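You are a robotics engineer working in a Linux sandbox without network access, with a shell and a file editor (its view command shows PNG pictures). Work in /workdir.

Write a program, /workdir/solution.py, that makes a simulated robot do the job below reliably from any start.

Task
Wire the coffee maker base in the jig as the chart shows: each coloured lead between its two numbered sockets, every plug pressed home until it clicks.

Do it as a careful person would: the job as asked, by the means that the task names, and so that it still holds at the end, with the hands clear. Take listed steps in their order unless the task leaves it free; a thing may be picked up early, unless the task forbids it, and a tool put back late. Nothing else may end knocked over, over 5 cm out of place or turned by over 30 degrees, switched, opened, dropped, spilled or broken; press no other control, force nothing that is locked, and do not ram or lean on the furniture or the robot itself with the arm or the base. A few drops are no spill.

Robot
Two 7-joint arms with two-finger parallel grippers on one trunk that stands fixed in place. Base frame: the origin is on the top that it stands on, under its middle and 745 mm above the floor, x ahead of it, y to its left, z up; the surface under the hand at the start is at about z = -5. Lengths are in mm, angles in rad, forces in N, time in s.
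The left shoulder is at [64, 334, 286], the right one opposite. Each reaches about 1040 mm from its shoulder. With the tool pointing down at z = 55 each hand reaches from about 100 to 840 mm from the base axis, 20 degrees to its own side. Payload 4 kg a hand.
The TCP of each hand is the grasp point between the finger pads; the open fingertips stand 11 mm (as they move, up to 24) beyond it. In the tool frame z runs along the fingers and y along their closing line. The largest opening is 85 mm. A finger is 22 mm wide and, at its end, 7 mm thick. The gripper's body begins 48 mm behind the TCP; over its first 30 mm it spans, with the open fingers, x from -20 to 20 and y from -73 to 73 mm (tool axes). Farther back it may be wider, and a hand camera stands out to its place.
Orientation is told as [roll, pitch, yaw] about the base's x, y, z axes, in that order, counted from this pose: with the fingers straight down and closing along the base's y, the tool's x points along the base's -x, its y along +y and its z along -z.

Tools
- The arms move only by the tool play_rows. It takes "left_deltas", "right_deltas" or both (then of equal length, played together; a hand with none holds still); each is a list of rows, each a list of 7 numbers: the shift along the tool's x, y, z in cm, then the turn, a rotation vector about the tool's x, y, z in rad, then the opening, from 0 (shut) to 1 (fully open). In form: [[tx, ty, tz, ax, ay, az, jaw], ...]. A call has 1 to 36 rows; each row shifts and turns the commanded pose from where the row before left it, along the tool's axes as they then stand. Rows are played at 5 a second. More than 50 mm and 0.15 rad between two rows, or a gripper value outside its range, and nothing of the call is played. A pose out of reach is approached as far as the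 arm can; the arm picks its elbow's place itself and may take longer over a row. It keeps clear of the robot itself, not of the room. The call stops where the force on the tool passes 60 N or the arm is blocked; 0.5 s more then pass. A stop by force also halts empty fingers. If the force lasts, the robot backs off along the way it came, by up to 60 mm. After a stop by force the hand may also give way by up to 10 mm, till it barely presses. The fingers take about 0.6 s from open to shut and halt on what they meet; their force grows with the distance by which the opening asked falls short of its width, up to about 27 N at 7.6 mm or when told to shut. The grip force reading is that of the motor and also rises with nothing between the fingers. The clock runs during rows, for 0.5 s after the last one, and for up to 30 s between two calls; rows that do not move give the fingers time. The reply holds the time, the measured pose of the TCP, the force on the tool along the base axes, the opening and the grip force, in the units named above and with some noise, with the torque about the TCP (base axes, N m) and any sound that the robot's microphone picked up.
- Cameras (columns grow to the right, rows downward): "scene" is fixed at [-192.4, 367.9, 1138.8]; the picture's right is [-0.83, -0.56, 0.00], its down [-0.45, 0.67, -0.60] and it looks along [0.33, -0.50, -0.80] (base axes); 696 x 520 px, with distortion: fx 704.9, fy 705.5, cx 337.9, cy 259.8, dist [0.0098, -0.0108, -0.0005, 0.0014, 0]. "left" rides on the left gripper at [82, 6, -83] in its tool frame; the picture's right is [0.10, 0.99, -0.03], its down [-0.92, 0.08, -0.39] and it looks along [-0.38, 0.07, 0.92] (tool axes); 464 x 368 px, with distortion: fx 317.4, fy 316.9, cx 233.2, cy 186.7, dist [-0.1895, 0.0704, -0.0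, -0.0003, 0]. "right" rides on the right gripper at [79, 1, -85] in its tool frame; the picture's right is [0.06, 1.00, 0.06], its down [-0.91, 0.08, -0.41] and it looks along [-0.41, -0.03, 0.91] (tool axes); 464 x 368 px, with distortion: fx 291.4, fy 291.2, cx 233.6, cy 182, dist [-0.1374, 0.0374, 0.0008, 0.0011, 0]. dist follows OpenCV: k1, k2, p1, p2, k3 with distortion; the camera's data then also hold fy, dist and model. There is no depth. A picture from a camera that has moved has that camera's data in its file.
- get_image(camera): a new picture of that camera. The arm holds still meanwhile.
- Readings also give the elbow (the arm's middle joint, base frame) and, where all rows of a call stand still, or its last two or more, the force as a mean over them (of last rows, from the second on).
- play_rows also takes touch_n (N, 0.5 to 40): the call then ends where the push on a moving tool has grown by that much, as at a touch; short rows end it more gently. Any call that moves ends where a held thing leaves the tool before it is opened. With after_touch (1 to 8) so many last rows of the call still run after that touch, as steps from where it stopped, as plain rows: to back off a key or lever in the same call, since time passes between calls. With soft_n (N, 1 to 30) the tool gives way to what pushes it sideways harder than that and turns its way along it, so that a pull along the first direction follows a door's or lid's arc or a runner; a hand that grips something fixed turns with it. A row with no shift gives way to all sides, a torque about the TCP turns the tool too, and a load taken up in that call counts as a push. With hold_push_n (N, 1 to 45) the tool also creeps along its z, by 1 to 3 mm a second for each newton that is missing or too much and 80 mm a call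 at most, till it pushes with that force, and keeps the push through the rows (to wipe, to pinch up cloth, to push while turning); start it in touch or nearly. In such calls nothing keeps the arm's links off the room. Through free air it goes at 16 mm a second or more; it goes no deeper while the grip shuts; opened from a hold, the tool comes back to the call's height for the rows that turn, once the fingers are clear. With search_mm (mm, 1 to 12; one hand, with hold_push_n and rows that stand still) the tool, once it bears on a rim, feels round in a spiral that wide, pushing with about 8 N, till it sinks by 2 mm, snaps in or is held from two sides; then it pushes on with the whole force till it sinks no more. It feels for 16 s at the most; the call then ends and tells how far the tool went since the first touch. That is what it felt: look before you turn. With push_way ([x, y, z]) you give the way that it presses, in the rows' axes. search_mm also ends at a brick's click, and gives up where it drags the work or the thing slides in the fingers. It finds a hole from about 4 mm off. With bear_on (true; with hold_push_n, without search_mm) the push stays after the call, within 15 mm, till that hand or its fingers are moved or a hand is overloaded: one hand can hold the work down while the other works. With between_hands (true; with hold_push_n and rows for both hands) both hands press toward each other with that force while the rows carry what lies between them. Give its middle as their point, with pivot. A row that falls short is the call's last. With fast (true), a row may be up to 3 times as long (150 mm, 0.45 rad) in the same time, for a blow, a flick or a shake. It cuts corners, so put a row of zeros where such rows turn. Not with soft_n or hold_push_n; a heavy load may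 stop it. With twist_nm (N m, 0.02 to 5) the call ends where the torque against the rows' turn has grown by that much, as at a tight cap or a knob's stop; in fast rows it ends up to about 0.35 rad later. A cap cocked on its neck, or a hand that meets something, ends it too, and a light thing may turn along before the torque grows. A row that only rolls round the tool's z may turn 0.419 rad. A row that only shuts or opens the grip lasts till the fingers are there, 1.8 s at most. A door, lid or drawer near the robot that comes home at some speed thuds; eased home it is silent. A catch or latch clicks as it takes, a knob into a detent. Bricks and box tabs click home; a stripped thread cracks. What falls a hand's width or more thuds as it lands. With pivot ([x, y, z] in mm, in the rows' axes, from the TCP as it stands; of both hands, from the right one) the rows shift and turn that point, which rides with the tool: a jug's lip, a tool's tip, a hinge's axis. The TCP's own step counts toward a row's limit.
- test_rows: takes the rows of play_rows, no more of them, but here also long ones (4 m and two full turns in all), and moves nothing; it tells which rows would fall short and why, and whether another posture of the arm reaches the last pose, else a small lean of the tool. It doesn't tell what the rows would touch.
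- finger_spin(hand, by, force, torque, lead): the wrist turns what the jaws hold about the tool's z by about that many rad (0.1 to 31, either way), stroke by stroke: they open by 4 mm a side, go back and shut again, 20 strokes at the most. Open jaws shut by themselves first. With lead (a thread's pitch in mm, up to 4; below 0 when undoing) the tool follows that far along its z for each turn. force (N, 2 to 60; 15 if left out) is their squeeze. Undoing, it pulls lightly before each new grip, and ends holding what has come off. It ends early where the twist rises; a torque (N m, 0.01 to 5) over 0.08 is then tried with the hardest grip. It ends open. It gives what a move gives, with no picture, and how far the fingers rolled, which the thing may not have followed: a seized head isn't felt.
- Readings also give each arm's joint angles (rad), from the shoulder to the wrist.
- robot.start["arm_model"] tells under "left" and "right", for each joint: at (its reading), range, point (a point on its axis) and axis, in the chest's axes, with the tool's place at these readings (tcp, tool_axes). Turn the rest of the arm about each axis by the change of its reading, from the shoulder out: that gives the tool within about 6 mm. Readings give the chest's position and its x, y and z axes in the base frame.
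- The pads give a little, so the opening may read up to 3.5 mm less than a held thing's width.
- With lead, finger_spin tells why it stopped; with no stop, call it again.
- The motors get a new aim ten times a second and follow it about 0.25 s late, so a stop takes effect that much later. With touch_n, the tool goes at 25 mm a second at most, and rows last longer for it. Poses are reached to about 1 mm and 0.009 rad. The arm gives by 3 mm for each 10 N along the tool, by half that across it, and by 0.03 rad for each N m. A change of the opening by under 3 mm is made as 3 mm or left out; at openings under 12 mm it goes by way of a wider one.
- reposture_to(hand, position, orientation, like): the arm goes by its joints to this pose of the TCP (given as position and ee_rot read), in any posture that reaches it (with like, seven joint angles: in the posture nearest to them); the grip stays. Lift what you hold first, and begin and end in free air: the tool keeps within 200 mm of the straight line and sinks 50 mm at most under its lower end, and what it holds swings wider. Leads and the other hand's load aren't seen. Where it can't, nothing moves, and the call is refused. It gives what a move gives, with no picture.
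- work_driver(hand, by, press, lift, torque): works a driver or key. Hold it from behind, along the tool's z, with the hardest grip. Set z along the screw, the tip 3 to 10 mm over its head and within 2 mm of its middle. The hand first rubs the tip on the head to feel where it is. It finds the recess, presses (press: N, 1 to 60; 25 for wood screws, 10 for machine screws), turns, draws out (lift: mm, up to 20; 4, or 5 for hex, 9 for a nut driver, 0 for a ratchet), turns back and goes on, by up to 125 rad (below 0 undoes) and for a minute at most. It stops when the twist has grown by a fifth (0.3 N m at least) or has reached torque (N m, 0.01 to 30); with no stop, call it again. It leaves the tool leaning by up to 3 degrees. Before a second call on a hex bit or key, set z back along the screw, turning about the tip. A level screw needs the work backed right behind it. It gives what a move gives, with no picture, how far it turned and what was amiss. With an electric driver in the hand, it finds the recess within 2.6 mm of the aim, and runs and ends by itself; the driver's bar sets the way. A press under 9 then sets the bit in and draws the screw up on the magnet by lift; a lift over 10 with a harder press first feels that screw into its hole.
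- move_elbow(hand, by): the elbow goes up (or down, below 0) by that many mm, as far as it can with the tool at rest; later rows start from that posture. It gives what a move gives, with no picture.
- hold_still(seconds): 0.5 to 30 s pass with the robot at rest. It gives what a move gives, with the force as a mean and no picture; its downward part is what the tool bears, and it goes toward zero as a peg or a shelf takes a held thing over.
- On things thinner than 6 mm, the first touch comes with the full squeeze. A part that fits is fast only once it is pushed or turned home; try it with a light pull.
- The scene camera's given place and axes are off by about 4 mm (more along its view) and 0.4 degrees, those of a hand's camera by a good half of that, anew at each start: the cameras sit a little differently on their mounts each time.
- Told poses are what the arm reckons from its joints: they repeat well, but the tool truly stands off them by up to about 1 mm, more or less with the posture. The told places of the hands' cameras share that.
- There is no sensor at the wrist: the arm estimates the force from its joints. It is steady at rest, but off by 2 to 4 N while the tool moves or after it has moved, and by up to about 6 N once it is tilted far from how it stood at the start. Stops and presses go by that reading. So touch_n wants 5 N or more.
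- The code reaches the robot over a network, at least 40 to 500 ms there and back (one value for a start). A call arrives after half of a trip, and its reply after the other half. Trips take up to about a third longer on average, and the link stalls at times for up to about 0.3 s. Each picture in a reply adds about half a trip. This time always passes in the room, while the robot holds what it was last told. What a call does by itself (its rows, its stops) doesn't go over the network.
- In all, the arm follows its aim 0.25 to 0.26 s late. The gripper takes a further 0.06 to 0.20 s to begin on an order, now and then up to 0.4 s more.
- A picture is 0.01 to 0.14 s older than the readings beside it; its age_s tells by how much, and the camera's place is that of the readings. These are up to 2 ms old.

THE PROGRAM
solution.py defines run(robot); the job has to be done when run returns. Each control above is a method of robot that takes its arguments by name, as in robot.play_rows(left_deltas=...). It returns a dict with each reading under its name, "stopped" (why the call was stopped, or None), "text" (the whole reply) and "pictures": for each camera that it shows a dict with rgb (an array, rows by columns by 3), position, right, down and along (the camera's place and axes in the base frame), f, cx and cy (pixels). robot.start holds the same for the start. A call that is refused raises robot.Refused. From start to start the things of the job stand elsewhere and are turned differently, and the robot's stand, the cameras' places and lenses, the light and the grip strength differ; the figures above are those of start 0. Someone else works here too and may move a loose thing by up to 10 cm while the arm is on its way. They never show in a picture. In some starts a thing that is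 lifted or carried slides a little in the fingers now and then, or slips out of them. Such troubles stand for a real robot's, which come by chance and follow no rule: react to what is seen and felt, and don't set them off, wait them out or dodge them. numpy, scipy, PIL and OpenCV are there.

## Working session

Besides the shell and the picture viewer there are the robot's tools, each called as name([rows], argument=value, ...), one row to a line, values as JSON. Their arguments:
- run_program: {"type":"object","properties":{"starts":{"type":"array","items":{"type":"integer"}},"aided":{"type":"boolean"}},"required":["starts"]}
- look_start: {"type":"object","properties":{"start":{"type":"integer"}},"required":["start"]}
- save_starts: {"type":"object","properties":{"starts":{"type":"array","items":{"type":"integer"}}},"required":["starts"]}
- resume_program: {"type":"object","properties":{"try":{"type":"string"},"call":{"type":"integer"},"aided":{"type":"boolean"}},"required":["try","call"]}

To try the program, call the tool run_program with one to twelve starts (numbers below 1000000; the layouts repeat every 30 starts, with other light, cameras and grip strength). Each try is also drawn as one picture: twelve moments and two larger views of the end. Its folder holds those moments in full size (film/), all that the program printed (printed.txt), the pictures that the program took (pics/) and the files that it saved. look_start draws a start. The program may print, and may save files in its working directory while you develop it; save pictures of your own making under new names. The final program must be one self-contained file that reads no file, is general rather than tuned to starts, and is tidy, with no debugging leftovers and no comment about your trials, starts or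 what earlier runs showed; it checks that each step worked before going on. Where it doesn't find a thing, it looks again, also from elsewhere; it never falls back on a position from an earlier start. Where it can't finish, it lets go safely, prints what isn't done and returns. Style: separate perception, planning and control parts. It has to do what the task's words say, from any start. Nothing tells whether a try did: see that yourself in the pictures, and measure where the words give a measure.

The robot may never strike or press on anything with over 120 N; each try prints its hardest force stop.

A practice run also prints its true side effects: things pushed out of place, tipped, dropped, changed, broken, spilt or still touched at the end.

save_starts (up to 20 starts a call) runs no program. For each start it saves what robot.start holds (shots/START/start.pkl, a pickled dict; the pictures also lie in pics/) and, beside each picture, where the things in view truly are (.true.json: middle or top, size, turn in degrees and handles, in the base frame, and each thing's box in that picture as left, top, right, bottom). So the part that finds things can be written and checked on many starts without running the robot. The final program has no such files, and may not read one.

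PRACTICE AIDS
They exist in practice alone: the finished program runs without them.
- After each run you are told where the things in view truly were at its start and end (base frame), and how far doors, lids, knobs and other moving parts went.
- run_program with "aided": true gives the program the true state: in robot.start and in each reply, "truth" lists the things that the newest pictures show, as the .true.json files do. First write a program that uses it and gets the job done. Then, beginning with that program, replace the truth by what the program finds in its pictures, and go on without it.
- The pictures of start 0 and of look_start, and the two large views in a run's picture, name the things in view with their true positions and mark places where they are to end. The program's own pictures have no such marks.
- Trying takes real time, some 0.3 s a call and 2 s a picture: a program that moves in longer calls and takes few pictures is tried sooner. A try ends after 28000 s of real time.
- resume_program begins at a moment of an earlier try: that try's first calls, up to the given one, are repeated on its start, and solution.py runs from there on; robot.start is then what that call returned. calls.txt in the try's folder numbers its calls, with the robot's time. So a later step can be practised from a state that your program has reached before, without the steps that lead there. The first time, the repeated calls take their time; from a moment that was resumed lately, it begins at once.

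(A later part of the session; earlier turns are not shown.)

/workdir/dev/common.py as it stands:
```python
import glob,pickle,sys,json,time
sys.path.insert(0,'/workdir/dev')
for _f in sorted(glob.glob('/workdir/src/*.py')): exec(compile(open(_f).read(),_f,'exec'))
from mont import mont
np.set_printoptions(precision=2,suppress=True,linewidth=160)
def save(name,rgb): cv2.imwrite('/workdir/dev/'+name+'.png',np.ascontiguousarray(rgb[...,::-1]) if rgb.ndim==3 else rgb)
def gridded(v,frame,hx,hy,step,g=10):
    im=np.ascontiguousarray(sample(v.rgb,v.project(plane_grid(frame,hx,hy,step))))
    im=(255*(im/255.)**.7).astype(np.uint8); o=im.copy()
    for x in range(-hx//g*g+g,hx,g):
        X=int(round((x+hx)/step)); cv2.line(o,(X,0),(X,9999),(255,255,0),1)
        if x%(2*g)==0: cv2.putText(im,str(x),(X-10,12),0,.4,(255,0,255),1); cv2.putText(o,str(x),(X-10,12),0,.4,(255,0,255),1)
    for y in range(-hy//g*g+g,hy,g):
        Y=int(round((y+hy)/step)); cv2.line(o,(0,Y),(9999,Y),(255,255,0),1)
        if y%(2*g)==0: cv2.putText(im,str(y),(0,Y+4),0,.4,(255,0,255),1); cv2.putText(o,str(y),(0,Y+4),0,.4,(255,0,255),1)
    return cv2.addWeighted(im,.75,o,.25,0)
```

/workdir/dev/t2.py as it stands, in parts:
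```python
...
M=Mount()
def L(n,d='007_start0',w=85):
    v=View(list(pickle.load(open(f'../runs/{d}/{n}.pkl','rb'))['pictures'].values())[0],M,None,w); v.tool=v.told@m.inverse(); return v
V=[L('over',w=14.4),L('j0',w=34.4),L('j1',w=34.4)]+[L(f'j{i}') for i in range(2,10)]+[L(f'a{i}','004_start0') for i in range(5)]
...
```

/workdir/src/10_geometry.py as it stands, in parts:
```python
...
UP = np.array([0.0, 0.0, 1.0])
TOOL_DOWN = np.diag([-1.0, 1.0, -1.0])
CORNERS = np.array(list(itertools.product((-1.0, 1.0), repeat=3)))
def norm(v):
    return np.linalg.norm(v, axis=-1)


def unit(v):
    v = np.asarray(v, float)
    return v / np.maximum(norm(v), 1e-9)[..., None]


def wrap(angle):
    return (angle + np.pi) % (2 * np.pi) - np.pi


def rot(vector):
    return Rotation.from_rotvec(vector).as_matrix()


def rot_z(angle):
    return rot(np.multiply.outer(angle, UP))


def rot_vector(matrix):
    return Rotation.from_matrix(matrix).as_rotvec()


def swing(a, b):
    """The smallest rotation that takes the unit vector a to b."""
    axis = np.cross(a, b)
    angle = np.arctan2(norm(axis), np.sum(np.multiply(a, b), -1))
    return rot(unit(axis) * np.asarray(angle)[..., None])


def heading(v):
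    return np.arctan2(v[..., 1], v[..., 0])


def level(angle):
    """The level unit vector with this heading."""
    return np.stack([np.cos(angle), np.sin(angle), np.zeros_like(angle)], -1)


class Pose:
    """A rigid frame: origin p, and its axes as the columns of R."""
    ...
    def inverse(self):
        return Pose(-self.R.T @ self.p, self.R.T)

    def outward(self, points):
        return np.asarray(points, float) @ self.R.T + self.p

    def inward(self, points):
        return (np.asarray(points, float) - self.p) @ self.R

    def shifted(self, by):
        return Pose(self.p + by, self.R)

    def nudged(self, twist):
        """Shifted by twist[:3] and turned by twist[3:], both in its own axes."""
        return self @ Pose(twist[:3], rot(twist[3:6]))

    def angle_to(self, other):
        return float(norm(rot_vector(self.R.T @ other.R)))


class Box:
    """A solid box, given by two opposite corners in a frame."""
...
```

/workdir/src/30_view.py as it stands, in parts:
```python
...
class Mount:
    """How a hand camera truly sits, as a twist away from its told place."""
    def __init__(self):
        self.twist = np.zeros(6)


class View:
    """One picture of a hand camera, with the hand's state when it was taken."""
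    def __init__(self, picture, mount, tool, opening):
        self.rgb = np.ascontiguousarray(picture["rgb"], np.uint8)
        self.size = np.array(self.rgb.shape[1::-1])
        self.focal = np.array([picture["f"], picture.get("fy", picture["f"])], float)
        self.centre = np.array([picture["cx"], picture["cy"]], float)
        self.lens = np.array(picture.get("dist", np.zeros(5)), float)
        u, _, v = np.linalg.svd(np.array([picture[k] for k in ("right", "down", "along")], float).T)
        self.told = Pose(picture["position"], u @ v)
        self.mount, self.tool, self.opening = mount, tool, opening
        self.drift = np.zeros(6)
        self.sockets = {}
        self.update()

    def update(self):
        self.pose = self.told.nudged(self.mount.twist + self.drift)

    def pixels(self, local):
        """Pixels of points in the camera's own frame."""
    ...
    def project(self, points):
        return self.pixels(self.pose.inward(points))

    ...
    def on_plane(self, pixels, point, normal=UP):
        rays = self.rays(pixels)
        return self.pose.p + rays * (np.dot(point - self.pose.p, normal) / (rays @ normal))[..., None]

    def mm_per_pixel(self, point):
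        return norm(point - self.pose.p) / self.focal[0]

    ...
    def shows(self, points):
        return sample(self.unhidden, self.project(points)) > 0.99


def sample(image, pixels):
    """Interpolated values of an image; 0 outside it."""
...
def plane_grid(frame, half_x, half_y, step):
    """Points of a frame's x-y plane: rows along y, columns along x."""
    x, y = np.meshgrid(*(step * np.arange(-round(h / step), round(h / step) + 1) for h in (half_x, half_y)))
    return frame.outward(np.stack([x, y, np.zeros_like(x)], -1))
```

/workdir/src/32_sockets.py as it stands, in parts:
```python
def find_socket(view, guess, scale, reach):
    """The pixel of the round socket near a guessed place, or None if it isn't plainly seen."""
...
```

View /workdir/dev/m1.png

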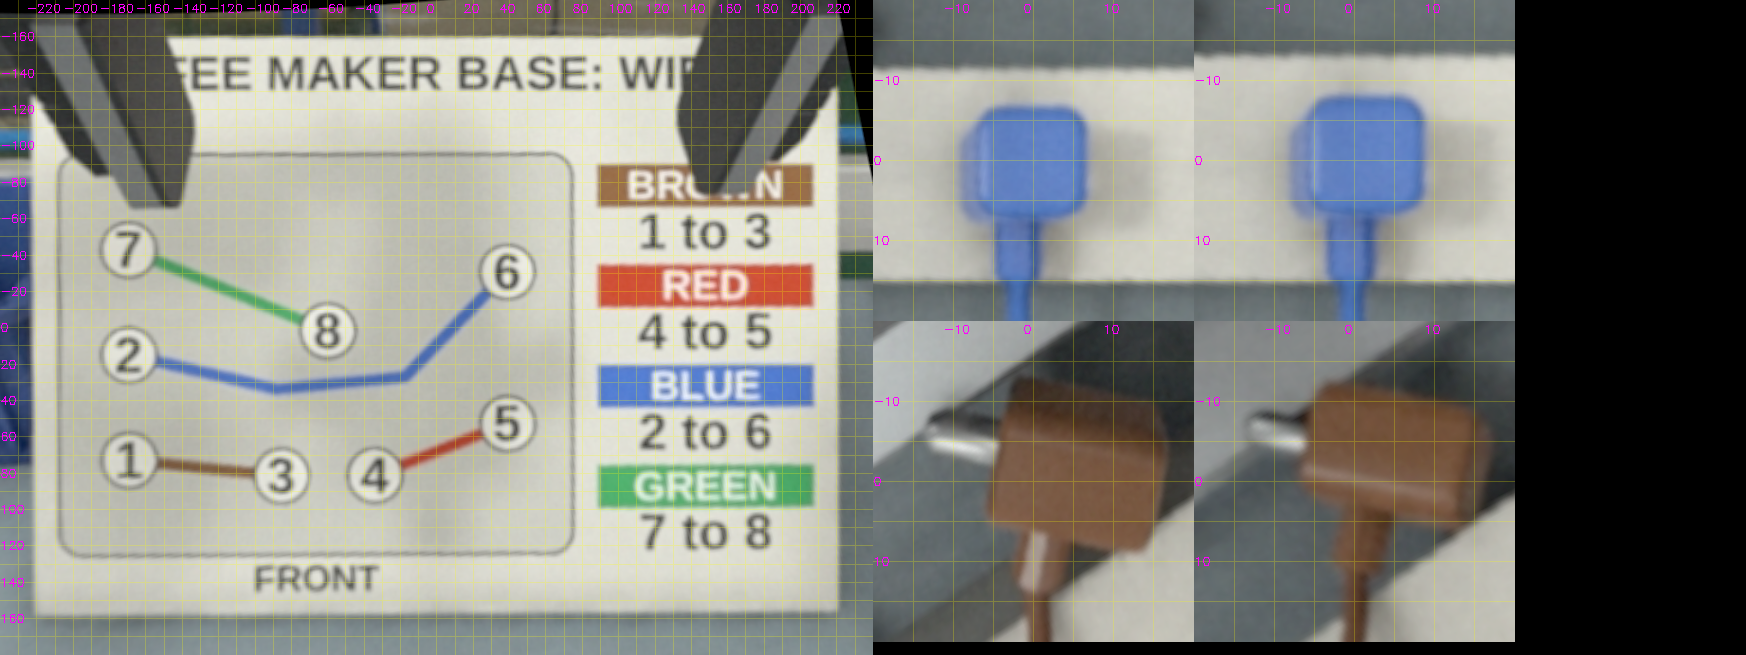

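```bash
cd /workdir; cat >> src/10_geometry.py <<'E'
class Rod:
    """A solid capsule between two points."""

    def __init__(self, a, b, radius):
        self.a, self.way, self.radius = np.asarray(a, float), np.subtract(b, a), radius

    def distance(self, points):
        along = np.clip((points - self.a) @ self.way / max(self.way @ self.way, 1e-9), 0, 1)
        return norm(points - self.a - along[..., None] * self.way) - self.radius


E
cat > src/20_models.py <<'E'
# =============================================================================
# Models: the shapes of the parts at their nominal size, and of the robot
# =============================================================================

# The jig's frame lies on the bench under its middle, with x from its front to its back.
SOCKET_TOP = 46.0
SOCKET_RADIUS = 3.6
SOCKETS = {1: (-45, 80), 2: (0, 80), 3: (-52, 15), 4: (-52, -25),
           5: (-30, -82), 6: (35, -82), 7: (45, 80), 8: (10, -5)}
JIG_PARTS = [  # paint, low corner, high corner
    ("steel", (-100, -130, -20), (100, 130, 10)),
    ("black", (-80, -110, 0), (80, 110, 14)),
    *[("black", (s * 76, -110, 0), (s * 80, 110, 40)) for s in (-1, 1)],
    *[("black", (-80, s * 106, 0), (80, s * 110, 40)) for s in (-1, 1)],
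    ("steel", (-26, -50, 0), (50, 26, 27)),
    ("white", (-64, 68, 0), (64, 104, 46)),
    ("white", (-56, -100, 0), (-18, -69, 46)),
    ("white", (23, -100, 0), (61, -69, 46)),
    ("red", (-75, -50, 14), (-40, 40, 46)),
    ("brass", (-1, -30, 16), (22, 6, 46)),
    *[("blue", (s * 74, t * 48, 10), (s * 98, t * 72, 48)) for s in (-1, 1) for t in (-1, 1)],
]
PAINTS = {"bench": (105, 125, 135), "steel": (130, 132, 135), "black": (35, 35, 35), "white": (205, 205, 195),
          "red": (140, 45, 50), "brass": (150, 125, 70), "blue": (55, 100, 170)}
RACK_OFFSET = 175.0
RACK_HALF = np.array([95.0, 15.0, 16.0])
RACK_HOLES = (-72.0, -27.0, 27.0, 72.0)

# A plug's frame lies where the pin leaves the body, with z away from the pin and y along the sleeve.
BODY_HALF = np.array([7.0, 7.0, 10.0])
BODY_MIDDLE = np.array([0.0, 0.0, 10.0])
BODY_ROUNDING = 2.0
PIN_LENGTH = 10.0
SLEEVE_END = np.array([0.0, 15.0, 7.8])
SLEEVE_RADIUS = 2.9
CORD_RADIUS = 1.5

# The chart's frame lies in its face, at the middle of its lower edge, with x up the slope and y to the left.
CHART_WIDTH, CHART_LENGTH, CHART_SLOPE = 420.0, 300.0, np.radians(62.0)
PLAN_ORIGIN, PLAN_SCALE, PLAN_DOT = np.array([137.0, 63.0]), 1.235, 14.5

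FINGER_HALF_WIDTH = 11.0
HAND_BALLS = np.array(  # x, y, z, radius in the tool frame: knuckles, palm, wrist, cameras
    [(0, s * y, z, r) for s in (-1, 1) for y, z, r in ((26, -30, 17), (37, -45, 20), (50, -66, 21), (18, -66, 24))]
    + [(0, 0, z, 42) for z in (-105, -135, -165, -200, -235)] + [(0, 0, -275, 48), (0, 0, -310, 55)]
    + [(80, 0, -97, 28), (55, 0, -114, 16), (-46, 0, -92, 22), (-46, 0, -112, 22)]
    + [(56, y, -160, 24) for y in (-28, 0, 28)], float)
COLUMN_RADIUS = 52.0
MAST = [Rod((0, 0, 0), (0, 0, 90), 62), Rod((0, 0, 125), (60, 0, 125), 40), Rod((20, 0, 130), (-60, 0, 700), 28)]


def fingertip_reach(opening):
    """How far the fingertips stand beyond the TCP."""
    return np.sqrt(57.15 ** 2 - (opening / 2 - 5.0) ** 2) - 33.0


def finger_boxes(tool, opening):
    tip, pad = fingertip_reach(opening), opening / 2
    parts = [(11, 0, 7, -6, 0), (11, 0, 13.5, -38, -5), (14, 0, 17, -44, -36), (18, 0, 30, -60, -42),
             (20, -3, 45, -80, -55)]
    return [Box(tool, (-x, side * (pad + y0), tip + z0), (x, side * (pad + y1), tip + z1))
            for side in (-1, 1) for x, y0, y1, z0, z1 in parts]


def finger_points(shut, wide):
    """Points on the space that the fingers sweep between two openings, in the tool frame."""
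    tip, inner, outer = fingertip_reach(shut), shut / 2, wide / 2
    points = [(x, y, 0) for x in np.linspace(-11, 11, 7) for y in (inner, (inner + outer + 7) / 2, outer + 7)]
    points += [(x, y, -back) for x in (-11, 11) for y in (inner, outer + 7) for back in (3, 6, 10, 15, 21, 28, 36)]
    points += [(x, outer + 13.5, -back) for x in (-9, -3, 3, 9) for back in (5, 10, 16, 24, 34)]
    points = np.array(points) + (0, 0, tip)
    return np.r_[points, points * (1, -1, 1)]


class Jig:
    """The coffee maker base in its jig, with the two lead racks beside it."""

    def __init__(self, state):
        self.state = np.array(state, float)
        self.pose, self.scale = Pose(state[:3], rot_z(state[3])), float(state[4])
        self.bench = float(state[2])

    def socket(self, number):
        return self.pose.outward(self.scale * np.array([*SOCKETS[number], SOCKET_TOP]))

    def rack_holes(self):
        return self.pose.outward([(x * self.scale, side * RACK_OFFSET, RACK_HALF[2] * self.scale)
                                  for side in (-1, 1) for x in RACK_HOLES])

    @functools.cached_property
    def parts(self):
        """Pairs of paint and box."""
        parts = [(paint, Box(self.pose, np.multiply(low, self.scale), np.multiply(high, self.scale)))
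                 for paint, low, high in JIG_PARTS]
        half = RACK_HALF * self.scale
        return parts + [("white", Box(self.pose @ Pose((0, side * RACK_OFFSET, 0)), -half, half)) for side in (-1, 1)]

    def hides(self, eye, points, grown=0.0):
        return np.any([box.hides(eye, points, grown) for _, box in self.parts], 0)

    def distance(self, points):
        """Distance from the jig, the racks and the bench."""
        return np.min([box.distance(points) for _, box in self.parts] + [points[..., 2] - self.bench], 0)


@dataclass
class Chart:
    pose: Pose
    scale: float
    wiring: dict  # colour: its two socket numbers, in the order of the chart's list

    def box(self):
        half, length = CHART_WIDTH * self.scale / 2 + 10, CHART_LENGTH * self.scale + 10
        return Box(self.pose, (-80, -half, -120), (length, half, 6))


@dataclass(eq=False)
class Plug:
    colour: str
    pose: Pose
    scale: float
    socket: int = 0  # the socket that it is home in

    def at(self, points):
        return self.pose.outward(np.multiply(points, self.scale))

    @property
    def middle(self):
        return self.at(BODY_MIDDLE)

    def body(self):
        return Box(self.pose, (BODY_MIDDLE - BODY_HALF) * self.scale, (BODY_MIDDLE + BODY_HALF) * self.scale)

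    def sleeve(self):
        return Rod(self.at(SLEEVE_END * (1, 0.5, 1)), self.at(SLEEVE_END * (1, 1.3, 1)), SLEEVE_RADIUS * self.scale)


E
cat > src/33_jig.py <<'E'
def paint_features(rgb):
    """Brightness, redness and blueness, in terms that a change of light only shifts."""
    red, green, blue = np.moveaxis(np.log(np.asarray(rgb, np.float32) + 25), -1, 0)
    return np.stack([(red + green + blue) / 3, 2 * (red - green), 1.5 * (blue - red)], -1)


def find_jig(view, bench):
    """The jig's rough place, by matching its plan with the picture as seen from above; or None."""
    step = 3.0
    middle = view.on_plane(view.centre, np.array([0, 0, bench + SOCKET_TOP - 3]))
    grid = plane_grid(Pose(middle), 360, 360, step)
    seen = view.shows(grid)
    ground = paint_features(sample(cv2.GaussianBlur(view.rgb, (0, 0), 0.8), view.project(grid)))
    ground[~seen] = np.median(ground[seen], 0)

    def match(yaw, scale):
        c, s = abs(np.cos(yaw)), abs(np.sin(yaw))
        spots = plane_grid(Pose(R=rot_z(-yaw)), 105 * c + 125 * s, 105 * s + 125 * c, step)[..., :2] / scale
        plan = np.tile(np.float32(PAINTS["bench"]), spots.shape[:2] + (1,))
        for paint, a, b in JIG_PARTS:
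            plan[np.all((spots > np.minimum(a, b)[:2]) & (spots < np.maximum(a, b)[:2]), -1)] = PAINTS[paint]
        plan = cv2.GaussianBlur(paint_features(plan), (0, 0), 0.8)
        _, score, _, (col, row) = cv2.minMaxLoc(cv2.matchTemplate(ground, plan, cv2.TM_CCOEFF_NORMED))
        return score, yaw, scale, tuple(grid[row + plan.shape[0] // 2, col + plan.shape[1] // 2, :2])

    rough = max(match(yaw, 1.0) for yaw in np.radians(np.arange(-180, 180, 6)))[1]
    score, yaw, scale, place = max(match(rough + turn, scale) for turn in np.radians(np.arange(-4, 4.1, 1))
                                   for scale in np.arange(0.88, 1.13, 0.02))
    return Jig([*place, bench, yaw, scale]) if score > 0.5 else None


class Survey:
    """Fits the jig's place and size, and the cameras' true mounts, to the sockets seen in all pictures."""

    MOUNT_SPREAD = np.array([2.0, 2.0, 3.0, 0.004, 0.004, 0.004])
    JIG_SPREAD = np.array([20.0, 20.0, 10.0, 0.1, 0.05])
    TOOL_SPREAD = 0.25

    def __init__(self, jig):
        self.jig = self.first = jig
        self.views = []

    def add(self, view, taken=()):
        known = sum(other.mount is view.mount for other in self.views) >= 3
        for number in SOCKETS.keys() - set(taken):
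            pixel = find_socket(view, self.jig.socket(number), self.jig.scale, 2.5 if known else 8.0)
            if pixel is not None:
                view.sockets[number] = pixel
        if len(view.sockets) >= (2 if known else 3):
            self.views.append(view)
            self.adjust()
        view.update()

    def misses(self, view, jig, twist):
        """The sockets' errors in one picture, in standard deviations; a shift of them all weighs less."""
        places = np.array([jig.socket(number) for number in view.sockets])
        size = view.mm_per_pixel(places)[:, None]
        error = (view.pixels(view.told.nudged(twist).inward(places)) - list(view.sockets.values())) * size
        noise = 0.04 + 0.12 * size
        common = 1 - 1 / np.sqrt(1 + len(places) * (self.TOOL_SPREAD / noise.mean()) ** 2)
        return ((error - common * error.mean(0)) / noise).ravel()

    def adjust(self):
        mounts = list(dict.fromkeys(view.mount for view in self.views))

        def unpack(x):
            return (Jig(self.first.state + x[:5] * self.JIG_SPREAD),
                    dict(zip(mounts, x[5:].reshape(-1, 6) * self.MOUNT_SPREAD)))

        def residuals(x):
            jig, twists = unpack(x)
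            return np.concatenate([x] + [self.misses(view, jig, twists[view.mount]) for view in self.views])

        start = np.concatenate([(self.jig.state - self.first.state) / self.JIG_SPREAD]
                               + [mount.twist / self.MOUNT_SPREAD for mount in mounts])
        fit = least_squares(residuals, start, loss="soft_l1", f_scale=1.5, x_scale="jac", max_nfev=40)
        self.jig, twists = unpack(fit.x)
        spread = np.sqrt(np.diag(np.linalg.pinv(fit.jac.T @ fit.jac)))[5:].reshape(-1, 6) * self.MOUNT_SPREAD
        for mount, doubt in zip(mounts, spread):
            mount.twist, mount.doubt = twists[mount], float(norm(doubt[:3]))
        for view in self.views:
            view.update()


E
python3 - <<'E'
s=open('/workdir/src/30_view.py').read()
s=s.replace("        self.twist = np.zeros(6)\n","        self.twist = np.zeros(6)\n        self.doubt = np.inf\n")
s=s.replace("        self.drift = np.zeros(6)\n","")
s=s.replace("        self.pose = self.told.nudged(self.mount.twist + self.drift)\n",'''        """Takes over the newest estimate of the mount."""
        self.pose = self.told.nudged(self.mount.twist)
        self.__dict__.pop("unhidden", None)
''')
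open('/workdir/src/30_view.py','w').write(s)
E
cat > src/50_motion.py <<'E'
# =============================================================================
# Planning
# =============================================================================

TRAVEL_HEIGHT = 95.0  # of the fingertips over the bench: above plugs and cords


class Reach:
    """What one arm can do, judged from the place of its wrist with the elbow up. Takes many poses at once."""

    def __init__(self, model, chest):
        points = chest.outward(model["point"])
        self.shoulder = np.array([*points[0, :2], points[1, 2]])
        self.upper, self.fore = norm(points[3] - points[1]), norm(points[5] - points[3])
        self.hand = norm(chest.outward(model["tcp"]) - points[5])
        self.near, self.far = (self.span(bend) for bend in (model["range"][3][1], 0.25))
        self.max_bend, self.max_spin = model["range"][5][1], model["range"][6][1]
        self.spin_sign = np.sign(np.dot(model["axis"][6], model["tool_axes"][2]))

    def span(self, bend):
        return np.sqrt(self.upper ** 2 + self.fore ** 2 + 2 * self.upper * self.fore * np.cos(bend))

    def wrist(self, p, pointing):
        return p - self.hand * pointing

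    def elbow(self, wrist):
        span = np.clip(norm(wrist - self.shoulder), self.near, self.far)[..., None]
        out = unit(wrist - self.shoulder)
        along = (self.upper ** 2 - self.fore ** 2 + span ** 2) / (2 * span)
        return self.shoulder + along * out + np.sqrt(self.upper ** 2 - along ** 2) * unit(UP - out * out[..., 2:])

    def neutral(self, p, pointing):
        """The tool's axes with the last joint at the middle of its range."""
        return swing(-UP, pointing) @ rot_z(heading(self.wrist(p, pointing) - self.shoulder) + np.pi) @ TOOL_DOWN

    def spin(self, p, R):
        local = np.swapaxes(self.neutral(p, R[..., 2]), -1, -2) @ R
        return np.arctan2(local[..., 1, 0], local[..., 0, 0])

    def slack(self, p, R):
        """Roughly how many mm a pose lies within the arm's limits."""
        wrist = self.wrist(p, R[..., 2])
        span = norm(wrist - self.shoulder)
        bend = np.arccos(np.clip(np.sum(unit(wrist - self.elbow(wrist)) * R[..., 2], -1), -1, 1))
        return np.min([span - self.near, self.far - span, norm((wrist - self.shoulder)[..., :2]) - 190,
                       wrist[..., 0] - self.shoulder[0] + 60, 200 * (self.max_bend - bend),
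                       100 * (self.max_spin - 0.1 - np.abs(self.spin(p, R)))], 0)

    def lean(self, p, pointing):
        """The nearest way to point that keeps the wrist within reach."""
        for _ in range(12):
            out = self.wrist(p, pointing) - self.shoulder
            pointing = unit(p - self.shoulder - unit(out) * np.clip(norm(out), self.near + 8, self.far)[..., None])
        return pointing


def placed(points, p, R):
    """Points given in a frame, for many places p and axes R of that frame."""
    return points @ np.swapaxes(R, -1, -2) + p[..., None, :]


class Space:
    """The solid things that one arm has to keep clear of."""

    def __init__(self, reach, bench, work, room):
        self.reach, self.bench, self.work, self.room = reach, bench, work, room

    def distance(self, points):
        """Distance from the nearest solid; true up to 60 mm."""
        flat = points.reshape(-1, 3)
        best = flat[:, 2] - self.bench
        for solids, chosen in ((self.work, np.flatnonzero(best < 140)), (self.room, np.arange(len(flat)))):
            if len(chosen):
                part = flat[chosen]
                middle = part.mean(0)
                extent = norm(part - middle).max() + 60
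                for solid in solids:
                    if solid.distance(middle) < extent:
                        best[chosen] = np.minimum(best[chosen], solid.distance(part))
        return best.reshape(points.shape[:-1])

    def clearance(self, p, R):
        """Free space round the hand, behind the fingers, and round the forearm."""
        wrist = self.reach.wrist(p, R[..., 2])[..., None, :]
        forearm = wrist + (self.reach.elbow(wrist) - wrist) * np.array([[0.25], [0.5], [0.75], [1.0]])
        centres = np.concatenate([placed(HAND_BALLS[:, :3], p, R), forearm], -2)
        return (self.distance(centres) - np.r_[HAND_BALLS[:, 3], [50.0] * 4]).min(-1)

    def headroom(self, p, R, opening):
        """How far the whole hand is over the travel height."""
        fingers = placed(finger_points(opening, opening), p, R)[..., 2].min(-1)
        hand = (placed(HAND_BALLS[:, :3], p, R)[..., 2] - HAND_BALLS[:, 3]).min(-1)
        return np.minimum(fingers, hand) - self.bench - TRAVEL_HEIGHT

    def travel_clearance(self, p, R, opening):
        tips = np.array([(0, side * (opening / 2 + 4), fingertip_reach(opening) - 8) for side in (-1, 1)])
        return np.minimum(self.clearance(p, R), self.distance(placed(tips, p, R)).min(-1) - 15)

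    def above(self, pose, opening, extra=0.0):
        """The pose lifted to the travel height."""
        return pose.shifted(UP * max(0.0, extra - self.headroom(pose.p, pose.R, opening)))


def routes(space, start, spin, goal, opening, extra=0.0, turn=None):
    """Ways through free air from start to goal, the best first: pairs of poses and the last joint's final spin.

    With turn, only ways that turn the tool about the vertical by that much are given.
    """
    reach = space.reach
    first = spin + wrap(reach.spin(start.p, start.R) - spin)
    last = reach.spin(goal.p, goal.R)
    needed = min(8.0, *(space.travel_clearance(end.p, end.R, opening) - 2 for end in (start, goal)))
    tilt = rot_vector(swing(start.R[:, 2], goal.R[:, 2]))
    for final in (last, last - np.copysign(2 * np.pi, last)):
        if abs(final) > reach.max_spin + 0.6:
            continue
        for back, up in ((0, 0), (30, 20), (-30, 20), (70, 40), (-70, 40), (120, 80), (-120, 80), (40, 200)):
            length = norm(goal.p - start.p) + 2 * np.hypot(back, up)
            t = np.linspace(0, 1, int(max(length / 25, (abs(final - first) + norm(tilt)) / 0.2)) + 2)[:, None]
            p = start.p + t * (goal.p - start.p) + np.sin(np.pi * t) * (-back, 0, up)
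            pointing = reach.lean(p, rot(t * tilt) @ start.R[:, 2])
            R = reach.neutral(p, pointing) @ rot_z(first + t[:, 0] * (final - first))
            R[0], R[-1] = start.R, goal.R
            p[1:-1, 2] += np.maximum(0, extra - space.headroom(p, R, opening))[1:-1]
            if turn is not None and abs(rot_vector(R[1:] @ np.swapaxes(R[:-1], 1, 2))[:, 2].sum() - turn) > np.pi:
                break
            if space.travel_clearance(p, R, opening).min() >= needed:
                yield [Pose(*pair) for pair in zip(p[1:], R[1:])], final
                break


def viewpoints(space, jig, start, spin, view, target, ranges, earlier, opening, turned=False):
    """Tool poses from which the hand's camera sees a target, the best first.

    They are near the start and look from other sides than the earlier views did; with turned,
    they also differ from these in the tool's axes, which shows how the camera is mounted.
    """
    camera = view.tool.inverse() @ view.pose
    leans = [np.eye(3)] + [rot(tilt * level(way)) for tilt in (0.3, 0.55) for way in np.arange(8) * np.pi / 4]
    axes = (np.array(leans)[:, None] @ rot_z(np.arange(12) * np.pi / 6) @ TOOL_DOWN).reshape(-1, 3, 3)
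    axes = np.r_[axes, [start.R]]
    sights = [(0, -0.1, 1)] if turned else [(0, 0, 1), (0, -0.28, 1), (-0.35, -0.1, 1), (0.35, -0.1, 1)]
    spots = camera.outward(np.concatenate([unit(sights) * distance for distance in ranges]))
    R = np.repeat(axes, len(spots), 0)
    p = target - (spots @ np.swapaxes(axes, 1, 2)).reshape(-1, 3)
    keep = (space.reach.slack(p, R) > 12) & (space.headroom(p, R, opening) > 0)
    p, R = p[keep], R[keep]
    eye = p + R @ camera.p
    sight = unit(eye - target)
    around = target + 4 * CORNERS * (1, 1, 0) + 3 * UP
    cost = (norm(p - start.p) / 250 + np.abs(space.reach.spin(p, R) - spin) * 0.35
            + norm(R[..., 2] - start.R[:, 2]) * 0.5 + (1 + R[:, 2, 2]) * 3 + norm(eye - target) / 70
            + 12 * np.maximum(0, 0.75 - sight[:, 2]) + 4 * jig.hides(eye[:, None], around[None]).mean(-1)
            + np.maximum(0, 40 - space.reach.slack(p, R)) / 40)
    for other in earlier:
        cost += 4 * np.maximum(0, 1 - norm(sight - unit(other.pose.p - target)) / 0.8) ** 1.5
        if turned:
            cost += 5 * np.maximum(0, 1 - norm(R[..., 0] - other.tool.R[:, 0]) / 1.5)
    if not earlier:
        cost += 8 * (1 - sight[:, 2])
    cost[space.travel_clearance(p, R, opening) < 18] = np.inf
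    while len(cost) and np.isfinite(cost.min()):
        best = cost.argmin()
        yield Pose(p[best], R[best])
        cost[(norm(p - p[best]) < 60) & (norm((R - R[best]).reshape(-1, 9)) < 0.6)] = np.inf


E
cat > src/70_arm.py <<'E'
# =============================================================================
# Control
# =============================================================================

MAX_OPENING = 85.0


class Setback(Exception):
    """A step didn't work out."""


class Link:
    """The robot's controls, with the newest readings and all that was heard."""

    def __init__(self, robot):
        self.robot = robot
        self.readings = dict(robot.start)
        self.sounds = []

    def call(self, control, **arguments):
        try:
            reply = getattr(self.robot, control)(**arguments)
        except self.robot.Refused as refusal:
            raise Setback(f"{control} was refused: {refusal}") from refusal
        self.readings.update(reply)
        self.sounds += [line for line in reply["text"].splitlines() if line.startswith("heard")]
        return reply


def rows_through(start, poses, opening):
    """The rows that take a hand's aim from start through the poses."""
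    rows = []
    for pose in poses:
        step = start.inverse() @ pose
        rows.append([*(step.p / 10).tolist(), *rot_vector(step.R).tolist(), float(opening) / MAX_OPENING])
        start = pose
    return rows


def paced(start, poses, step, turn):
    """Poses along the same way, at most step and turn apart, and slower at both ends."""
    knots = [start, *poses]
    marks = np.cumsum([0] + [max(norm(b.p - a.p) / step, a.angle_to(b) / turn, 1e-6) for a, b in zip(knots, poses)])
    speeds = np.ones(int(np.ceil(marks[-1])) + 1)
    speeds[[0, -1]] = 0.65, 0.35
    result = []
    for mark in np.cumsum(speeds) / speeds.sum() * marks[-1]:
        i = min(np.searchsorted(marks, mark) - 1, len(poses) - 1)
        part = (mark - marks[i]) / (marks[i + 1] - marks[i])
        whole = knots[i].inverse() @ knots[i + 1]
        result.append(knots[i] @ Pose(part * whole.p, rot(part * rot_vector(whole.R))))
    return result


class Arm:
    """One arm, with its gripper and camera."""

    def __init__(self, link, side):
        self.link, self.side = link, side
        chest = Pose(link.readings["chest position"], np.transpose(link.readings["chest axes"]))
        self.reach = Reach(link.readings["arm_model"][side], chest)
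        self.mount = Mount()
        self.aim = self.pose
        self.opening = min(self.width, MAX_OPENING)
        self.free_moves = 0
        self.view = View(link.robot.start["pictures"][side], self.mount, self.pose, self.width)

    def reading(self, name):
        return np.array(self.link.readings[f"{self.side}_{name}"], float)

    @property
    def pose(self):
        return Pose(self.reading("position"), Rotation.from_euler("xyz", self.reading("ee_rot")).as_matrix() @ TOOL_DOWN)

    @property
    def width(self):
        return float(self.reading("width"))

    @property
    def force(self):
        return self.reading("ft_force")

    @property
    def spin(self):
        return float(self.reach.spin_sign * self.reading("joint angles")[6])

    def look(self):
        reply = self.link.call("get_image", camera=self.side)
        self.view = View(reply["pictures"][self.side], self.mount, self.pose, self.width)
        return self.view

    def can_follow(self, poses):
        """Whether the robot finds all of this way within the arm's reach."""
        picked = np.unique(np.linspace(0, len(poses) - 1, 36).round().astype(int))
        rows = rows_through(self.aim, [poses[i] for i in picked], self.opening)
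        try:
            return "every row is in reach" in self.link.call("test_rows", **{f"{self.side}_deltas": rows})["text"]
        except Setback:
            return False

    def play(self, poses, **options):
        """Takes the aim through the poses, one to a row. Returns why the robot stopped early, or None."""
        for first in range(0, len(poses), 36):
            part = poses[first:first + 36]
            rows = rows_through(self.aim, part, self.opening)
            reply = self.link.call("play_rows", **{f"{self.side}_deltas": rows}, **options)
            self.aim = self.pose if reply["stopped"] or "now the measured" in reply["text"] else part[-1]
            if reply["stopped"]:
                return reply["stopped"]
        return None

    def follow(self, poses, step=45.0, turn=0.14):
        """Moves through free air, and checks that the hand arrived."""
        stopped = self.play(paced(self.aim, poses, step, turn) + [poses[-1]])
        if stopped or norm(self.pose.p - self.aim.p) > 9 or self.pose.angle_to(self.aim) > 0.06:
            raise Setback(f"the {self.side} hand didn't arrive ({stopped or 'out of reach'})")
        self.free_moves += 1
        miss = self.aim.inverse() @ self.pose
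        self.aim = self.aim.nudged(np.r_[miss.p, rot_vector(miss.R)] * max(1 / self.free_moves, 0.1))

    def settle(self, goal, tolerance=0.4):
        """Corrects the aim until the hand stands at the goal."""
        for _ in range(4):
            miss = goal.p - self.pose.p
            if norm(miss * (1, 1, 0.5)) < tolerance:
                break
            self.play([self.aim.shifted(np.clip(0.8 * miss, -2, 2))])

    def grip(self, opening):
        self.opening = opening
        self.play([self.aim] * 2)


E
```

```text
(no output)
```

```bash
cd /workdir; cat > src/72_cell.py <<'E'
BENCH_GUESS = -5.0
CLEAR_HEIGHT = 340.0  # of the TCP: over everything that stands on the bench


class Cell:
    """Both arms and what is known of the bench. Only one hand is at the work at a time."""

    def __init__(self, robot):
        self.link = Link(robot)
        self.arms = [Arm(self.link, side) for side in ("left", "right")]
        self.parked = set()
        self.survey = self.chart = None
        self.plugs = []

    @property
    def jig(self):
        return self.survey.jig

    def other(self, arm):
        return self.arms[arm is self.arms[0]]

    def space(self, arm, without=None):
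        room = MAST + [Rod(each.reach.shoulder * (1, 1, 0), each.reach.shoulder + 20 * UP, COLUMN_RADIUS)
                       for each in self.arms]
        if self.survey is None:
            return Space(arm.reach, CLEAR_HEIGHT - TRAVEL_HEIGHT - 30, [], room)
        jig, idle = self.jig, self.other(arm)
        rest = self.rest_pose(idle)
        room.append(Rod(idle.reach.shoulder, idle.reach.elbow(idle.reach.wrist(rest.p, -UP)), COLUMN_RADIUS + 10))
        room += [Box(jig.pose, (-230, side * 335, -50), (900, side * 900, 200)) for side in (-1, 1)]
        room.append(Box(jig.pose, (230, -900, -50), (900, -240, 200)))
        room.append(Box(jig.pose, (260, 240, -50), (900, 900, 300)))
        room.append(self.chart.box() if self.chart else Box(jig.pose, (110, -500, -50), (900, 500, 290)))
        work = [box for _, box in jig.parts]
        for plug in self.plugs:
            if plug is not without:
                work += [plug.body(), plug.sleeve()]
        return Space(arm.reach, jig.bench, work, room)

    @staticmethod
    def rest_pose(arm):
        shoulder = arm.reach.shoulder
        p = (shoulder + 380 * level(-0.1 if arm.side == "left" else -1.1)) * (1, 1, 0) + (CLEAR_HEIGHT + 40) * UP
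        return Pose(p, arm.reach.neutral(p, -UP) @ rot_z(np.clip(arm.spin, -1.5, 1.5)))

    def way_to(self, arm, goal, then=()):
        """A way from the hand's place to the goal that the robot can follow and go on from; or None."""
        space = self.space(arm)
        start = space.above(arm.aim, arm.opening)
        for poses, _ in routes(space, start, arm.spin, goal, arm.opening):
            if arm.can_follow([start, *poses, *then]):
                return [start, *poses]
        return None

    def travel(self, arm, goal):
        way = self.way_to(arm, goal)
        if way is not None:
            arm.follow(way)
        return way is not None

    def rise(self, arm):
        """Takes a hand straight up to the clear height, drawing it in where the arm is too short."""
        goal = arm.aim.shifted(UP * max(0.0, CLEAR_HEIGHT - arm.aim.p[2]))
        poses = [arm.aim.shifted((goal.p - arm.aim.p) * part) for part in (0.33, 0.67, 1.0)]
        for pose in poses:
            while norm(arm.reach.wrist(pose.p, pose.R[:, 2]) - arm.reach.shoulder) > arm.reach.far - 15:
                pose.p += 5 * unit((arm.reach.shoulder - pose.p) * (1, 1, 0))
        arm.follow(poses)

    def park(self, arm):
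        if arm not in self.parked:
            if not self.travel(arm, self.rest_pose(arm)):
                raise Setback(f"no way back for the {arm.side} hand")
            self.parked.add(arm)

    def engage(self, arm):
        self.park(self.other(arm))
        self.parked.discard(arm)

    def look(self, arm):
        view = arm.look()
        self.survey.add(view, [plug.socket for plug in self.plugs])
        return view

    def vantage(self, arm, target, ranges, earlier=(), turned=False):
        return viewpoints(self.space(arm), self.jig, arm.aim, arm.spin, arm.view, target, ranges, earlier,
                          arm.opening, turned)

    def look_at(self, arm, target, ranges, earlier=(), turned=False):
        """A new picture of a place, from another side than the earlier ones."""
        self.engage(arm)
        for pose in itertools.islice(self.vantage(arm, target, ranges, earlier, turned), 12):
            if self.travel(arm, pose):
                return self.look(arm)
        raise Setback(f"the {arm.side} hand finds no place to look from")


E
cat > dev/hooks.py <<'E'
# ---- dev hooks
import pickle as _pk, time as _tm, sys as _sys
np.set_printoptions(precision=1,suppress=True,linewidth=200)
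_N=[0]; _T0=_tm.time(); TAG=['']; _LOG=open('calls.log','w')
_call=Link.call
def _c(self,control,**a):
    r=_call(self,control,**a); _N[0]+=1
    h=next((k.split('_')[0] for k in a if k.endswith('_deltas')),a.get('hand'))
    ex=[l for l in r['text'].split('\n') if not l.startswith(('left_','right_','clock','chest','left joints','right joints','taken','every row'))]
    o={k:v for k,v in a.items() if not k.endswith('_deltas')}
    s=f"#{_N[0]} {_tm.time()-_T0:.0f}s t={self.readings.get('clock')} {control} {h} {len(a.get(f'{h}_deltas',[]))} {o or ''}"
    if h and h+'_position' in r: s+=f" p{r[h+'_position']} F{r[h+'_ft_force']} w{r[h+'_width']} q{np.round(r[h+'_joint angles'],2).tolist()}"
    print(s,ex or '',file=_LOG,flush=True)
    return r
Link.call=_c
_look=Arm.look
def _l(self):
    v=_look(self); R=self.link.readings
    _pk.dump(dict(pic=R['pictures'][self.side],side=self.side,p=v.tool.p,R=v.tool.R,w=v.opening,tag=TAG[0],truth=R.get('truth'),twist=self.mount.twist.copy(),jig=CELL[0].jig.state if CELL and CELL[0].survey else None),open(f'v{_N[0]:04d}.pkl','wb'))
    return v
Arm.look=_l
CELL=[]
_ci=Cell.__init__
def _ci2(self,robot): CELL.append(self); _ci(self,robot)
Cell.__init__=_ci2
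E
cat > dev/run_collect.py <<'E'
def run(robot):
    cell=Cell(robot); L,R=cell.arms
    for a in cell.arms: cell.rise(a)
    cell.park(R)
    cell.travel(L,Pose((230,-190,CLEAR_HEIGHT),TOOL_DOWN)); TAG[0]='over'; v=L.look()
    jig=find_jig(v,BENCH_GUESS); print('jig',jig.state.round(3).tolist())
    cell.survey=Survey(jig); cell.survey.add(v)
    TAG[0]='chart'
    print(cell.travel(L,Pose(jig.pose.outward((10,30,0))*(1,1,0)+UP*CLEAR_HEIGHT,rot((0,-0.5,0))@TOOL_DOWN))); L.look()
    T=cell.link.readings['truth']; c=[t for t in T if 'chart' in t['name']][0]
    F=Pose((*c['centre'][:2],c['foot_top_z'][0]),rot_z(np.radians(c['yaw']+90)))@Pose((-c['size'][1]/2,0,0),rot((0,-CHART_SLOPE,0)))
    cell.chart=Chart(F,c['size'][0]/420,{})
    P=[t for t in robot.start['truth'] if 'plug' in t['name']]
    for arm in (L,R):
        TAG[0]='cal'; seen=[x for x in cell.survey.views if x.mount is arm.mount]
        for k in range(4):
            seen.append(cell.look_at(arm,cell.jig.socket(8),(200,240,290),seen,True))
            print(arm.side,len(seen[-1].sockets),cell.jig.state.round(3).tolist(),arm.mount.twist[:3].round(2).tolist(),round(arm.mount.doubt,2))
        mine=[t for t in P if (t['name'][:2] in('br','bl'))==(arm is L)]
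        for t in [t for k,t in enumerate(mine) if t['tilt']>0 or k==int(c['yaw'])%4]:
            TAG[0]=t; seen=[]
            for k in range(3 if t['tilt'] else 2):
                try: seen.append(cell.look_at(arm,np.array(t['centre']),(170,195,230),seen))
                except Setback as e: print(e)
        TAG[0]='rack'; cell.look_at(arm,cell.jig.pose.outward((0,190 if arm is L else -190,15)),(290,340))
    print('real',_tm.time()-_T0)
E
cat > dev/build.sh <<'E'
#!/bin/bash
cd /workdir; cat src/*.py "$@" > solution.py; python3 -c "import ast;ast.parse(open('solution.py').read())"
E
chmod +x dev/build.sh; dev/build.sh dev/hooks.py dev/run_collect.py
cd dev; cat > t4.py <<'E'
from t2 import *
M.twist=np.zeros(6); V[0].update(); t=time.time(); j=find_jig(V[0],-5); print(j.state.tolist(),time.time()-t)
S=Survey(j)
for v in V:
    v.update(); t=time.time(); S.add(v); print(len(v.sockets),S.jig.state.round(3).tolist(),M.twist[:3],round(M.doubt,2),round(time.time()-t,2))
E
python3 t4.py
```

```text
[268.37944812276083, -204.22652112146915, -5.0, -0.03490658503988659, 1.04] 2.216796875
8 [268.051, -204.907, -4.963, -0.038, 1.039] [ 0.01  0.   -0.01] 4.1 0.17
7 [267.182, -205.924, -4.403, -0.039, 1.039] [-0.49 -1.23 -1.1 ] 3.05 0.18
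7 [267.245, -205.675, -3.62, -0.039, 1.038] [-0.52 -1.52 -1.3 ] 2.98 0.17
6 [267.267, -205.577, -2.741, -0.039, 1.035] [-0.61 -1.33 -1.08] 2.88 0.17
5 [267.291, -205.604, -2.825, -0.038, 1.035] [-0.63 -1.3  -1.08] 2.87 0.09
8 [267.295, -205.598, -2.86, -0.038, 1.035] [-0.63 -1.26 -1.1 ] 2.84 0.18
8 [267.262, -205.652, -2.819, -0.038, 1.036] [-0.54 -1.32 -1.25] 2.87 0.15
4 [267.252, -205.653, -2.844, -0.037, 1.036] [-0.52 -1.33 -1.29] 2.87 0.09
3 [267.265, -205.655, -5.035, -0.037, 1.036] [-0.61 -2.14  0.71] 0.73 0.15
6 [267.277, -205.659, -4.94, -0.037, 1.036] [-0.6  -2.09  0.62] 0.64 0.16
8 [267.281, -205.673, -4.956, -0.037, 1.036] [-0.68 -2.1   0.62] 0.63 0.19
8 [267.273, -205.665, -4.919, -0.037, 1.036] [-0.65 -2.08  0.56] 0.61 0.2
6 [267.276, -205.647, -4.928, -0.037, 1.036] [-0.72 -2.07  0.52] 0.59 0.15
4 [267.275, -205.645, -4.891, -0.037, 1.036] [-0.75 -2.05  0.56] 0.58 0.13
4 [267.267, -205.643, -4.844, -0.037, 1.035] [-0.68 -2.02  0.64] 0.57 0.15
1 [267.267, -205.643, -4.844, -0.037, 1.035] [-0.68 -2.02  0.64] 0.57 0.01
```

run_program(starts=[2,22], aided=true)

```text
start 2: the program ran to its end; ended at 82 s after 63 calls; force stops 0; side effects: none; picture: runs/008_start2/film.png
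truly, at the start (base frame, mm): brown lead middle [248.0, 61.0, 6.0]; brown plug middle [231.0, -22.0, 18.0], turned -176.0 degrees; brown plug middle [278.0, -19.0, 18.0], turned -176.0 degrees; blue lead middle [350.0, 68.0, 6.0]; blue plug middle [334.0, -14.0, 18.0], turned -176.0 degrees; blue plug middle [380.0, -11.0, 18.0], turned -176.0 degrees; red lead middle [324.0, -418.0, 7.0]; red plug middle [258.0, -379.0, 18.0], turned 4.0 degrees; red plug middle [308.0, -340.0, 9.0], turned 99.0 degrees; green lead middle [391.0, -451.0, 6.0]; green plug middle [361.0, -372.0, 18.0], turned 4.0 degrees; green plug middle [407.0, -368.0, 18.0], turned 4.0 degrees; wiring chart middle [587.0, -100.0, 125.0], turned -96.0 degrees; crate middle [470.0, -734.0, 31.0], turned 20.0 degrees
truly, at the end (base frame, mm): brown lead middle [248.0, 61.0, 6.0]; brown plug middle [231.0, -22.0, 18.0], turned -176.0 degrees; brown plug middle [278.0, -19.0, 18.0], turned -176.0 degrees; blue lead middle [350.0, 68.0, 6.0]; blue plug middle [334.0, -14.0, 18.0], turned -176.0 degrees; blue plug middle [380.0, -11.0, 18.0], turned -176.0 degrees; red lead middle [324.0, -418.0, 7.0]; red plug middle [258.0, -379.0, 18.0], turned 4.0 degrees; red plug middle [308.0, -340.0, 9.0], turned 99.0 degrees; green lead middle [391.0, -451.0, 6.0]; green plug middle [361.0, -372.0, 18.0], turned 4.0 degrees; green plug middle [407.0, -368.0, 18.0], turned 4.0 degrees; crate middle [324.0, 369.0, 31.0], turned 10.0 degrees; crate middle [649.0, 334.0, 60.0], turned -88.0 degrees; wiring chart middle [587.0, -100.0, 125.0], turned -96.0 degrees; crate middle [470.0, -734.0, 31.0], turned 20.0 degrees
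jig [318.815, -194.141, -5.0, 0.052, 1.04]
True
left 6 [318.748, -195.48, -4.572, 0.069, 1.04] [-1.05, -0.48, -0.57] 2.75
left 7 [318.874, -195.186, -4.488, 0.07, 1.04] [-1.52, -0.35, -0.44] 2.61
left 7 [318.931, -195.249, -3.503, 0.071, 1.039] [-1.52, -0.16, -1.18] 0.98
left 6 [318.756, -195.206, -4.139, 0.071, 1.039] [-1.74, -0.35, -0.49] 0.73
right 8 [318.72, -195.204, -3.908, 0.075, 1.038] [-1.32, -0.4, 2.09] 0.9
right 6 [318.802, -195.231, -2.851, 0.074, 1.039] [-1.39, -0.58, 0.91] 0.68
right 6 [318.9, -195.199, -2.99, 0.075, 1.039] [-1.74, -0.65, 1.08] 0.57
right 8 [318.994, -195.186, -3.322, 0.076, 1.039] [-1.82, -0.68, 1.4] 0.51
real 80.99996995925903

start 22: the program ran to its end; ended at 81 s after 54 calls; force stops 0; side effects: none; picture: runs/008_start22/film.png
truly, at the start (base frame, mm): brown lead middle [204.0, -35.0, 1.0]; brown plug middle [175.0, -114.0, 13.0], turned 175.0 degrees; brown plug middle [220.0, -118.0, 13.0], turned 175.0 degrees; blue lead middle [303.0, -43.0, 1.0]; blue plug middle [274.0, -122.0, 13.0], turned 175.0 degrees; blue plug middle [319.0, -125.0, 13.0], turned 176.0 degrees; red lead middle [162.0, -553.0, 1.0]; red plug middle [146.0, -471.0, 13.0], turned -5.0 degrees; red plug middle [192.0, -475.0, 13.0], turned -4.0 degrees; green lead middle [262.0, -561.0, 1.0]; green plug middle [246.0, -479.0, 13.0], turned -5.0 degrees; green plug middle [291.0, -483.0, 13.0], turned -4.0 degrees; wiring chart middle [503.0, -365.0, 116.0], turned -73.0 degrees; crate middle [647.0, 131.0, 95.0], turned -95.0 degrees; crate middle [549.0, -763.0, 91.0], turned -88.0 degrees
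truly, at the end (base frame, mm): brown lead middle [204.0, -35.0, 1.0]; brown plug middle [175.0, -114.0, 13.0], turned 175.0 degrees; brown plug middle [220.0, -118.0, 13.0], turned 175.0 degrees; blue lead middle [303.0, -43.0, 1.0]; blue plug middle [274.0, -122.0, 13.0], turned 175.0 degrees; blue plug middle [319.0, -125.0, 13.0], turned 176.0 degrees; red lead middle [162.0, -553.0, 1.0]; red plug middle [146.0, -471.0, 13.0], turned -5.0 degrees; red plug middle [192.0, -475.0, 13.0], turned -4.0 degrees; green lead middle [262.0, -561.0, 1.0]; green plug middle [246.0, -479.0, 13.0], turned -5.0 degrees; green plug middle [291.0, -483.0, 13.0], turned -4.0 degrees; wiring chart middle [503.0, -365.0, 116.0], turned -73.0 degrees; crate middle [358.0, 263.0, 24.0], turned -6.0 degrees; crate middle [647.0, 131.0, 95.0], turned -95.0 degrees; crate middle [549.0, -763.0, 91.0], turned -88.0 degrees
jig [229.522, -295.246, -5.0, -0.07, 1.0]
True
left 7 [232.422, -298.351, -4.574, -0.079, 1.007] [-1.88, 0.99, 0.87] 2.94
left 8 [232.879, -298.097, -7.132, -0.079, 1.005] [-3.04, 0.1, 3.71] 1.44
left 5 [232.876, -298.12, -7.003, -0.078, 1.005] [-2.96, 0.2, 3.54] 1.0
left 7 [233.035, -298.07, -6.914, -0.077, 1.005] [-3.0, 0.13, 3.3] 0.91
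right 8 [233.065, -298.041, -6.699, -0.076, 1.005] [0.89, -0.37, 3.32] 1.06
right 7 [232.853, -298.269, -8.152, -0.077, 1.006] [1.03, -0.72, 4.54] 0.69
right 8 [232.903, -298.33, -8.734, -0.077, 1.007] [0.72, -0.79, 4.93] 0.55
right 7 [232.893, -298.27, -8.84, -0.077, 1.007] [0.54, -0.94, 5.1] 0.51
real 78.38540601730347
```

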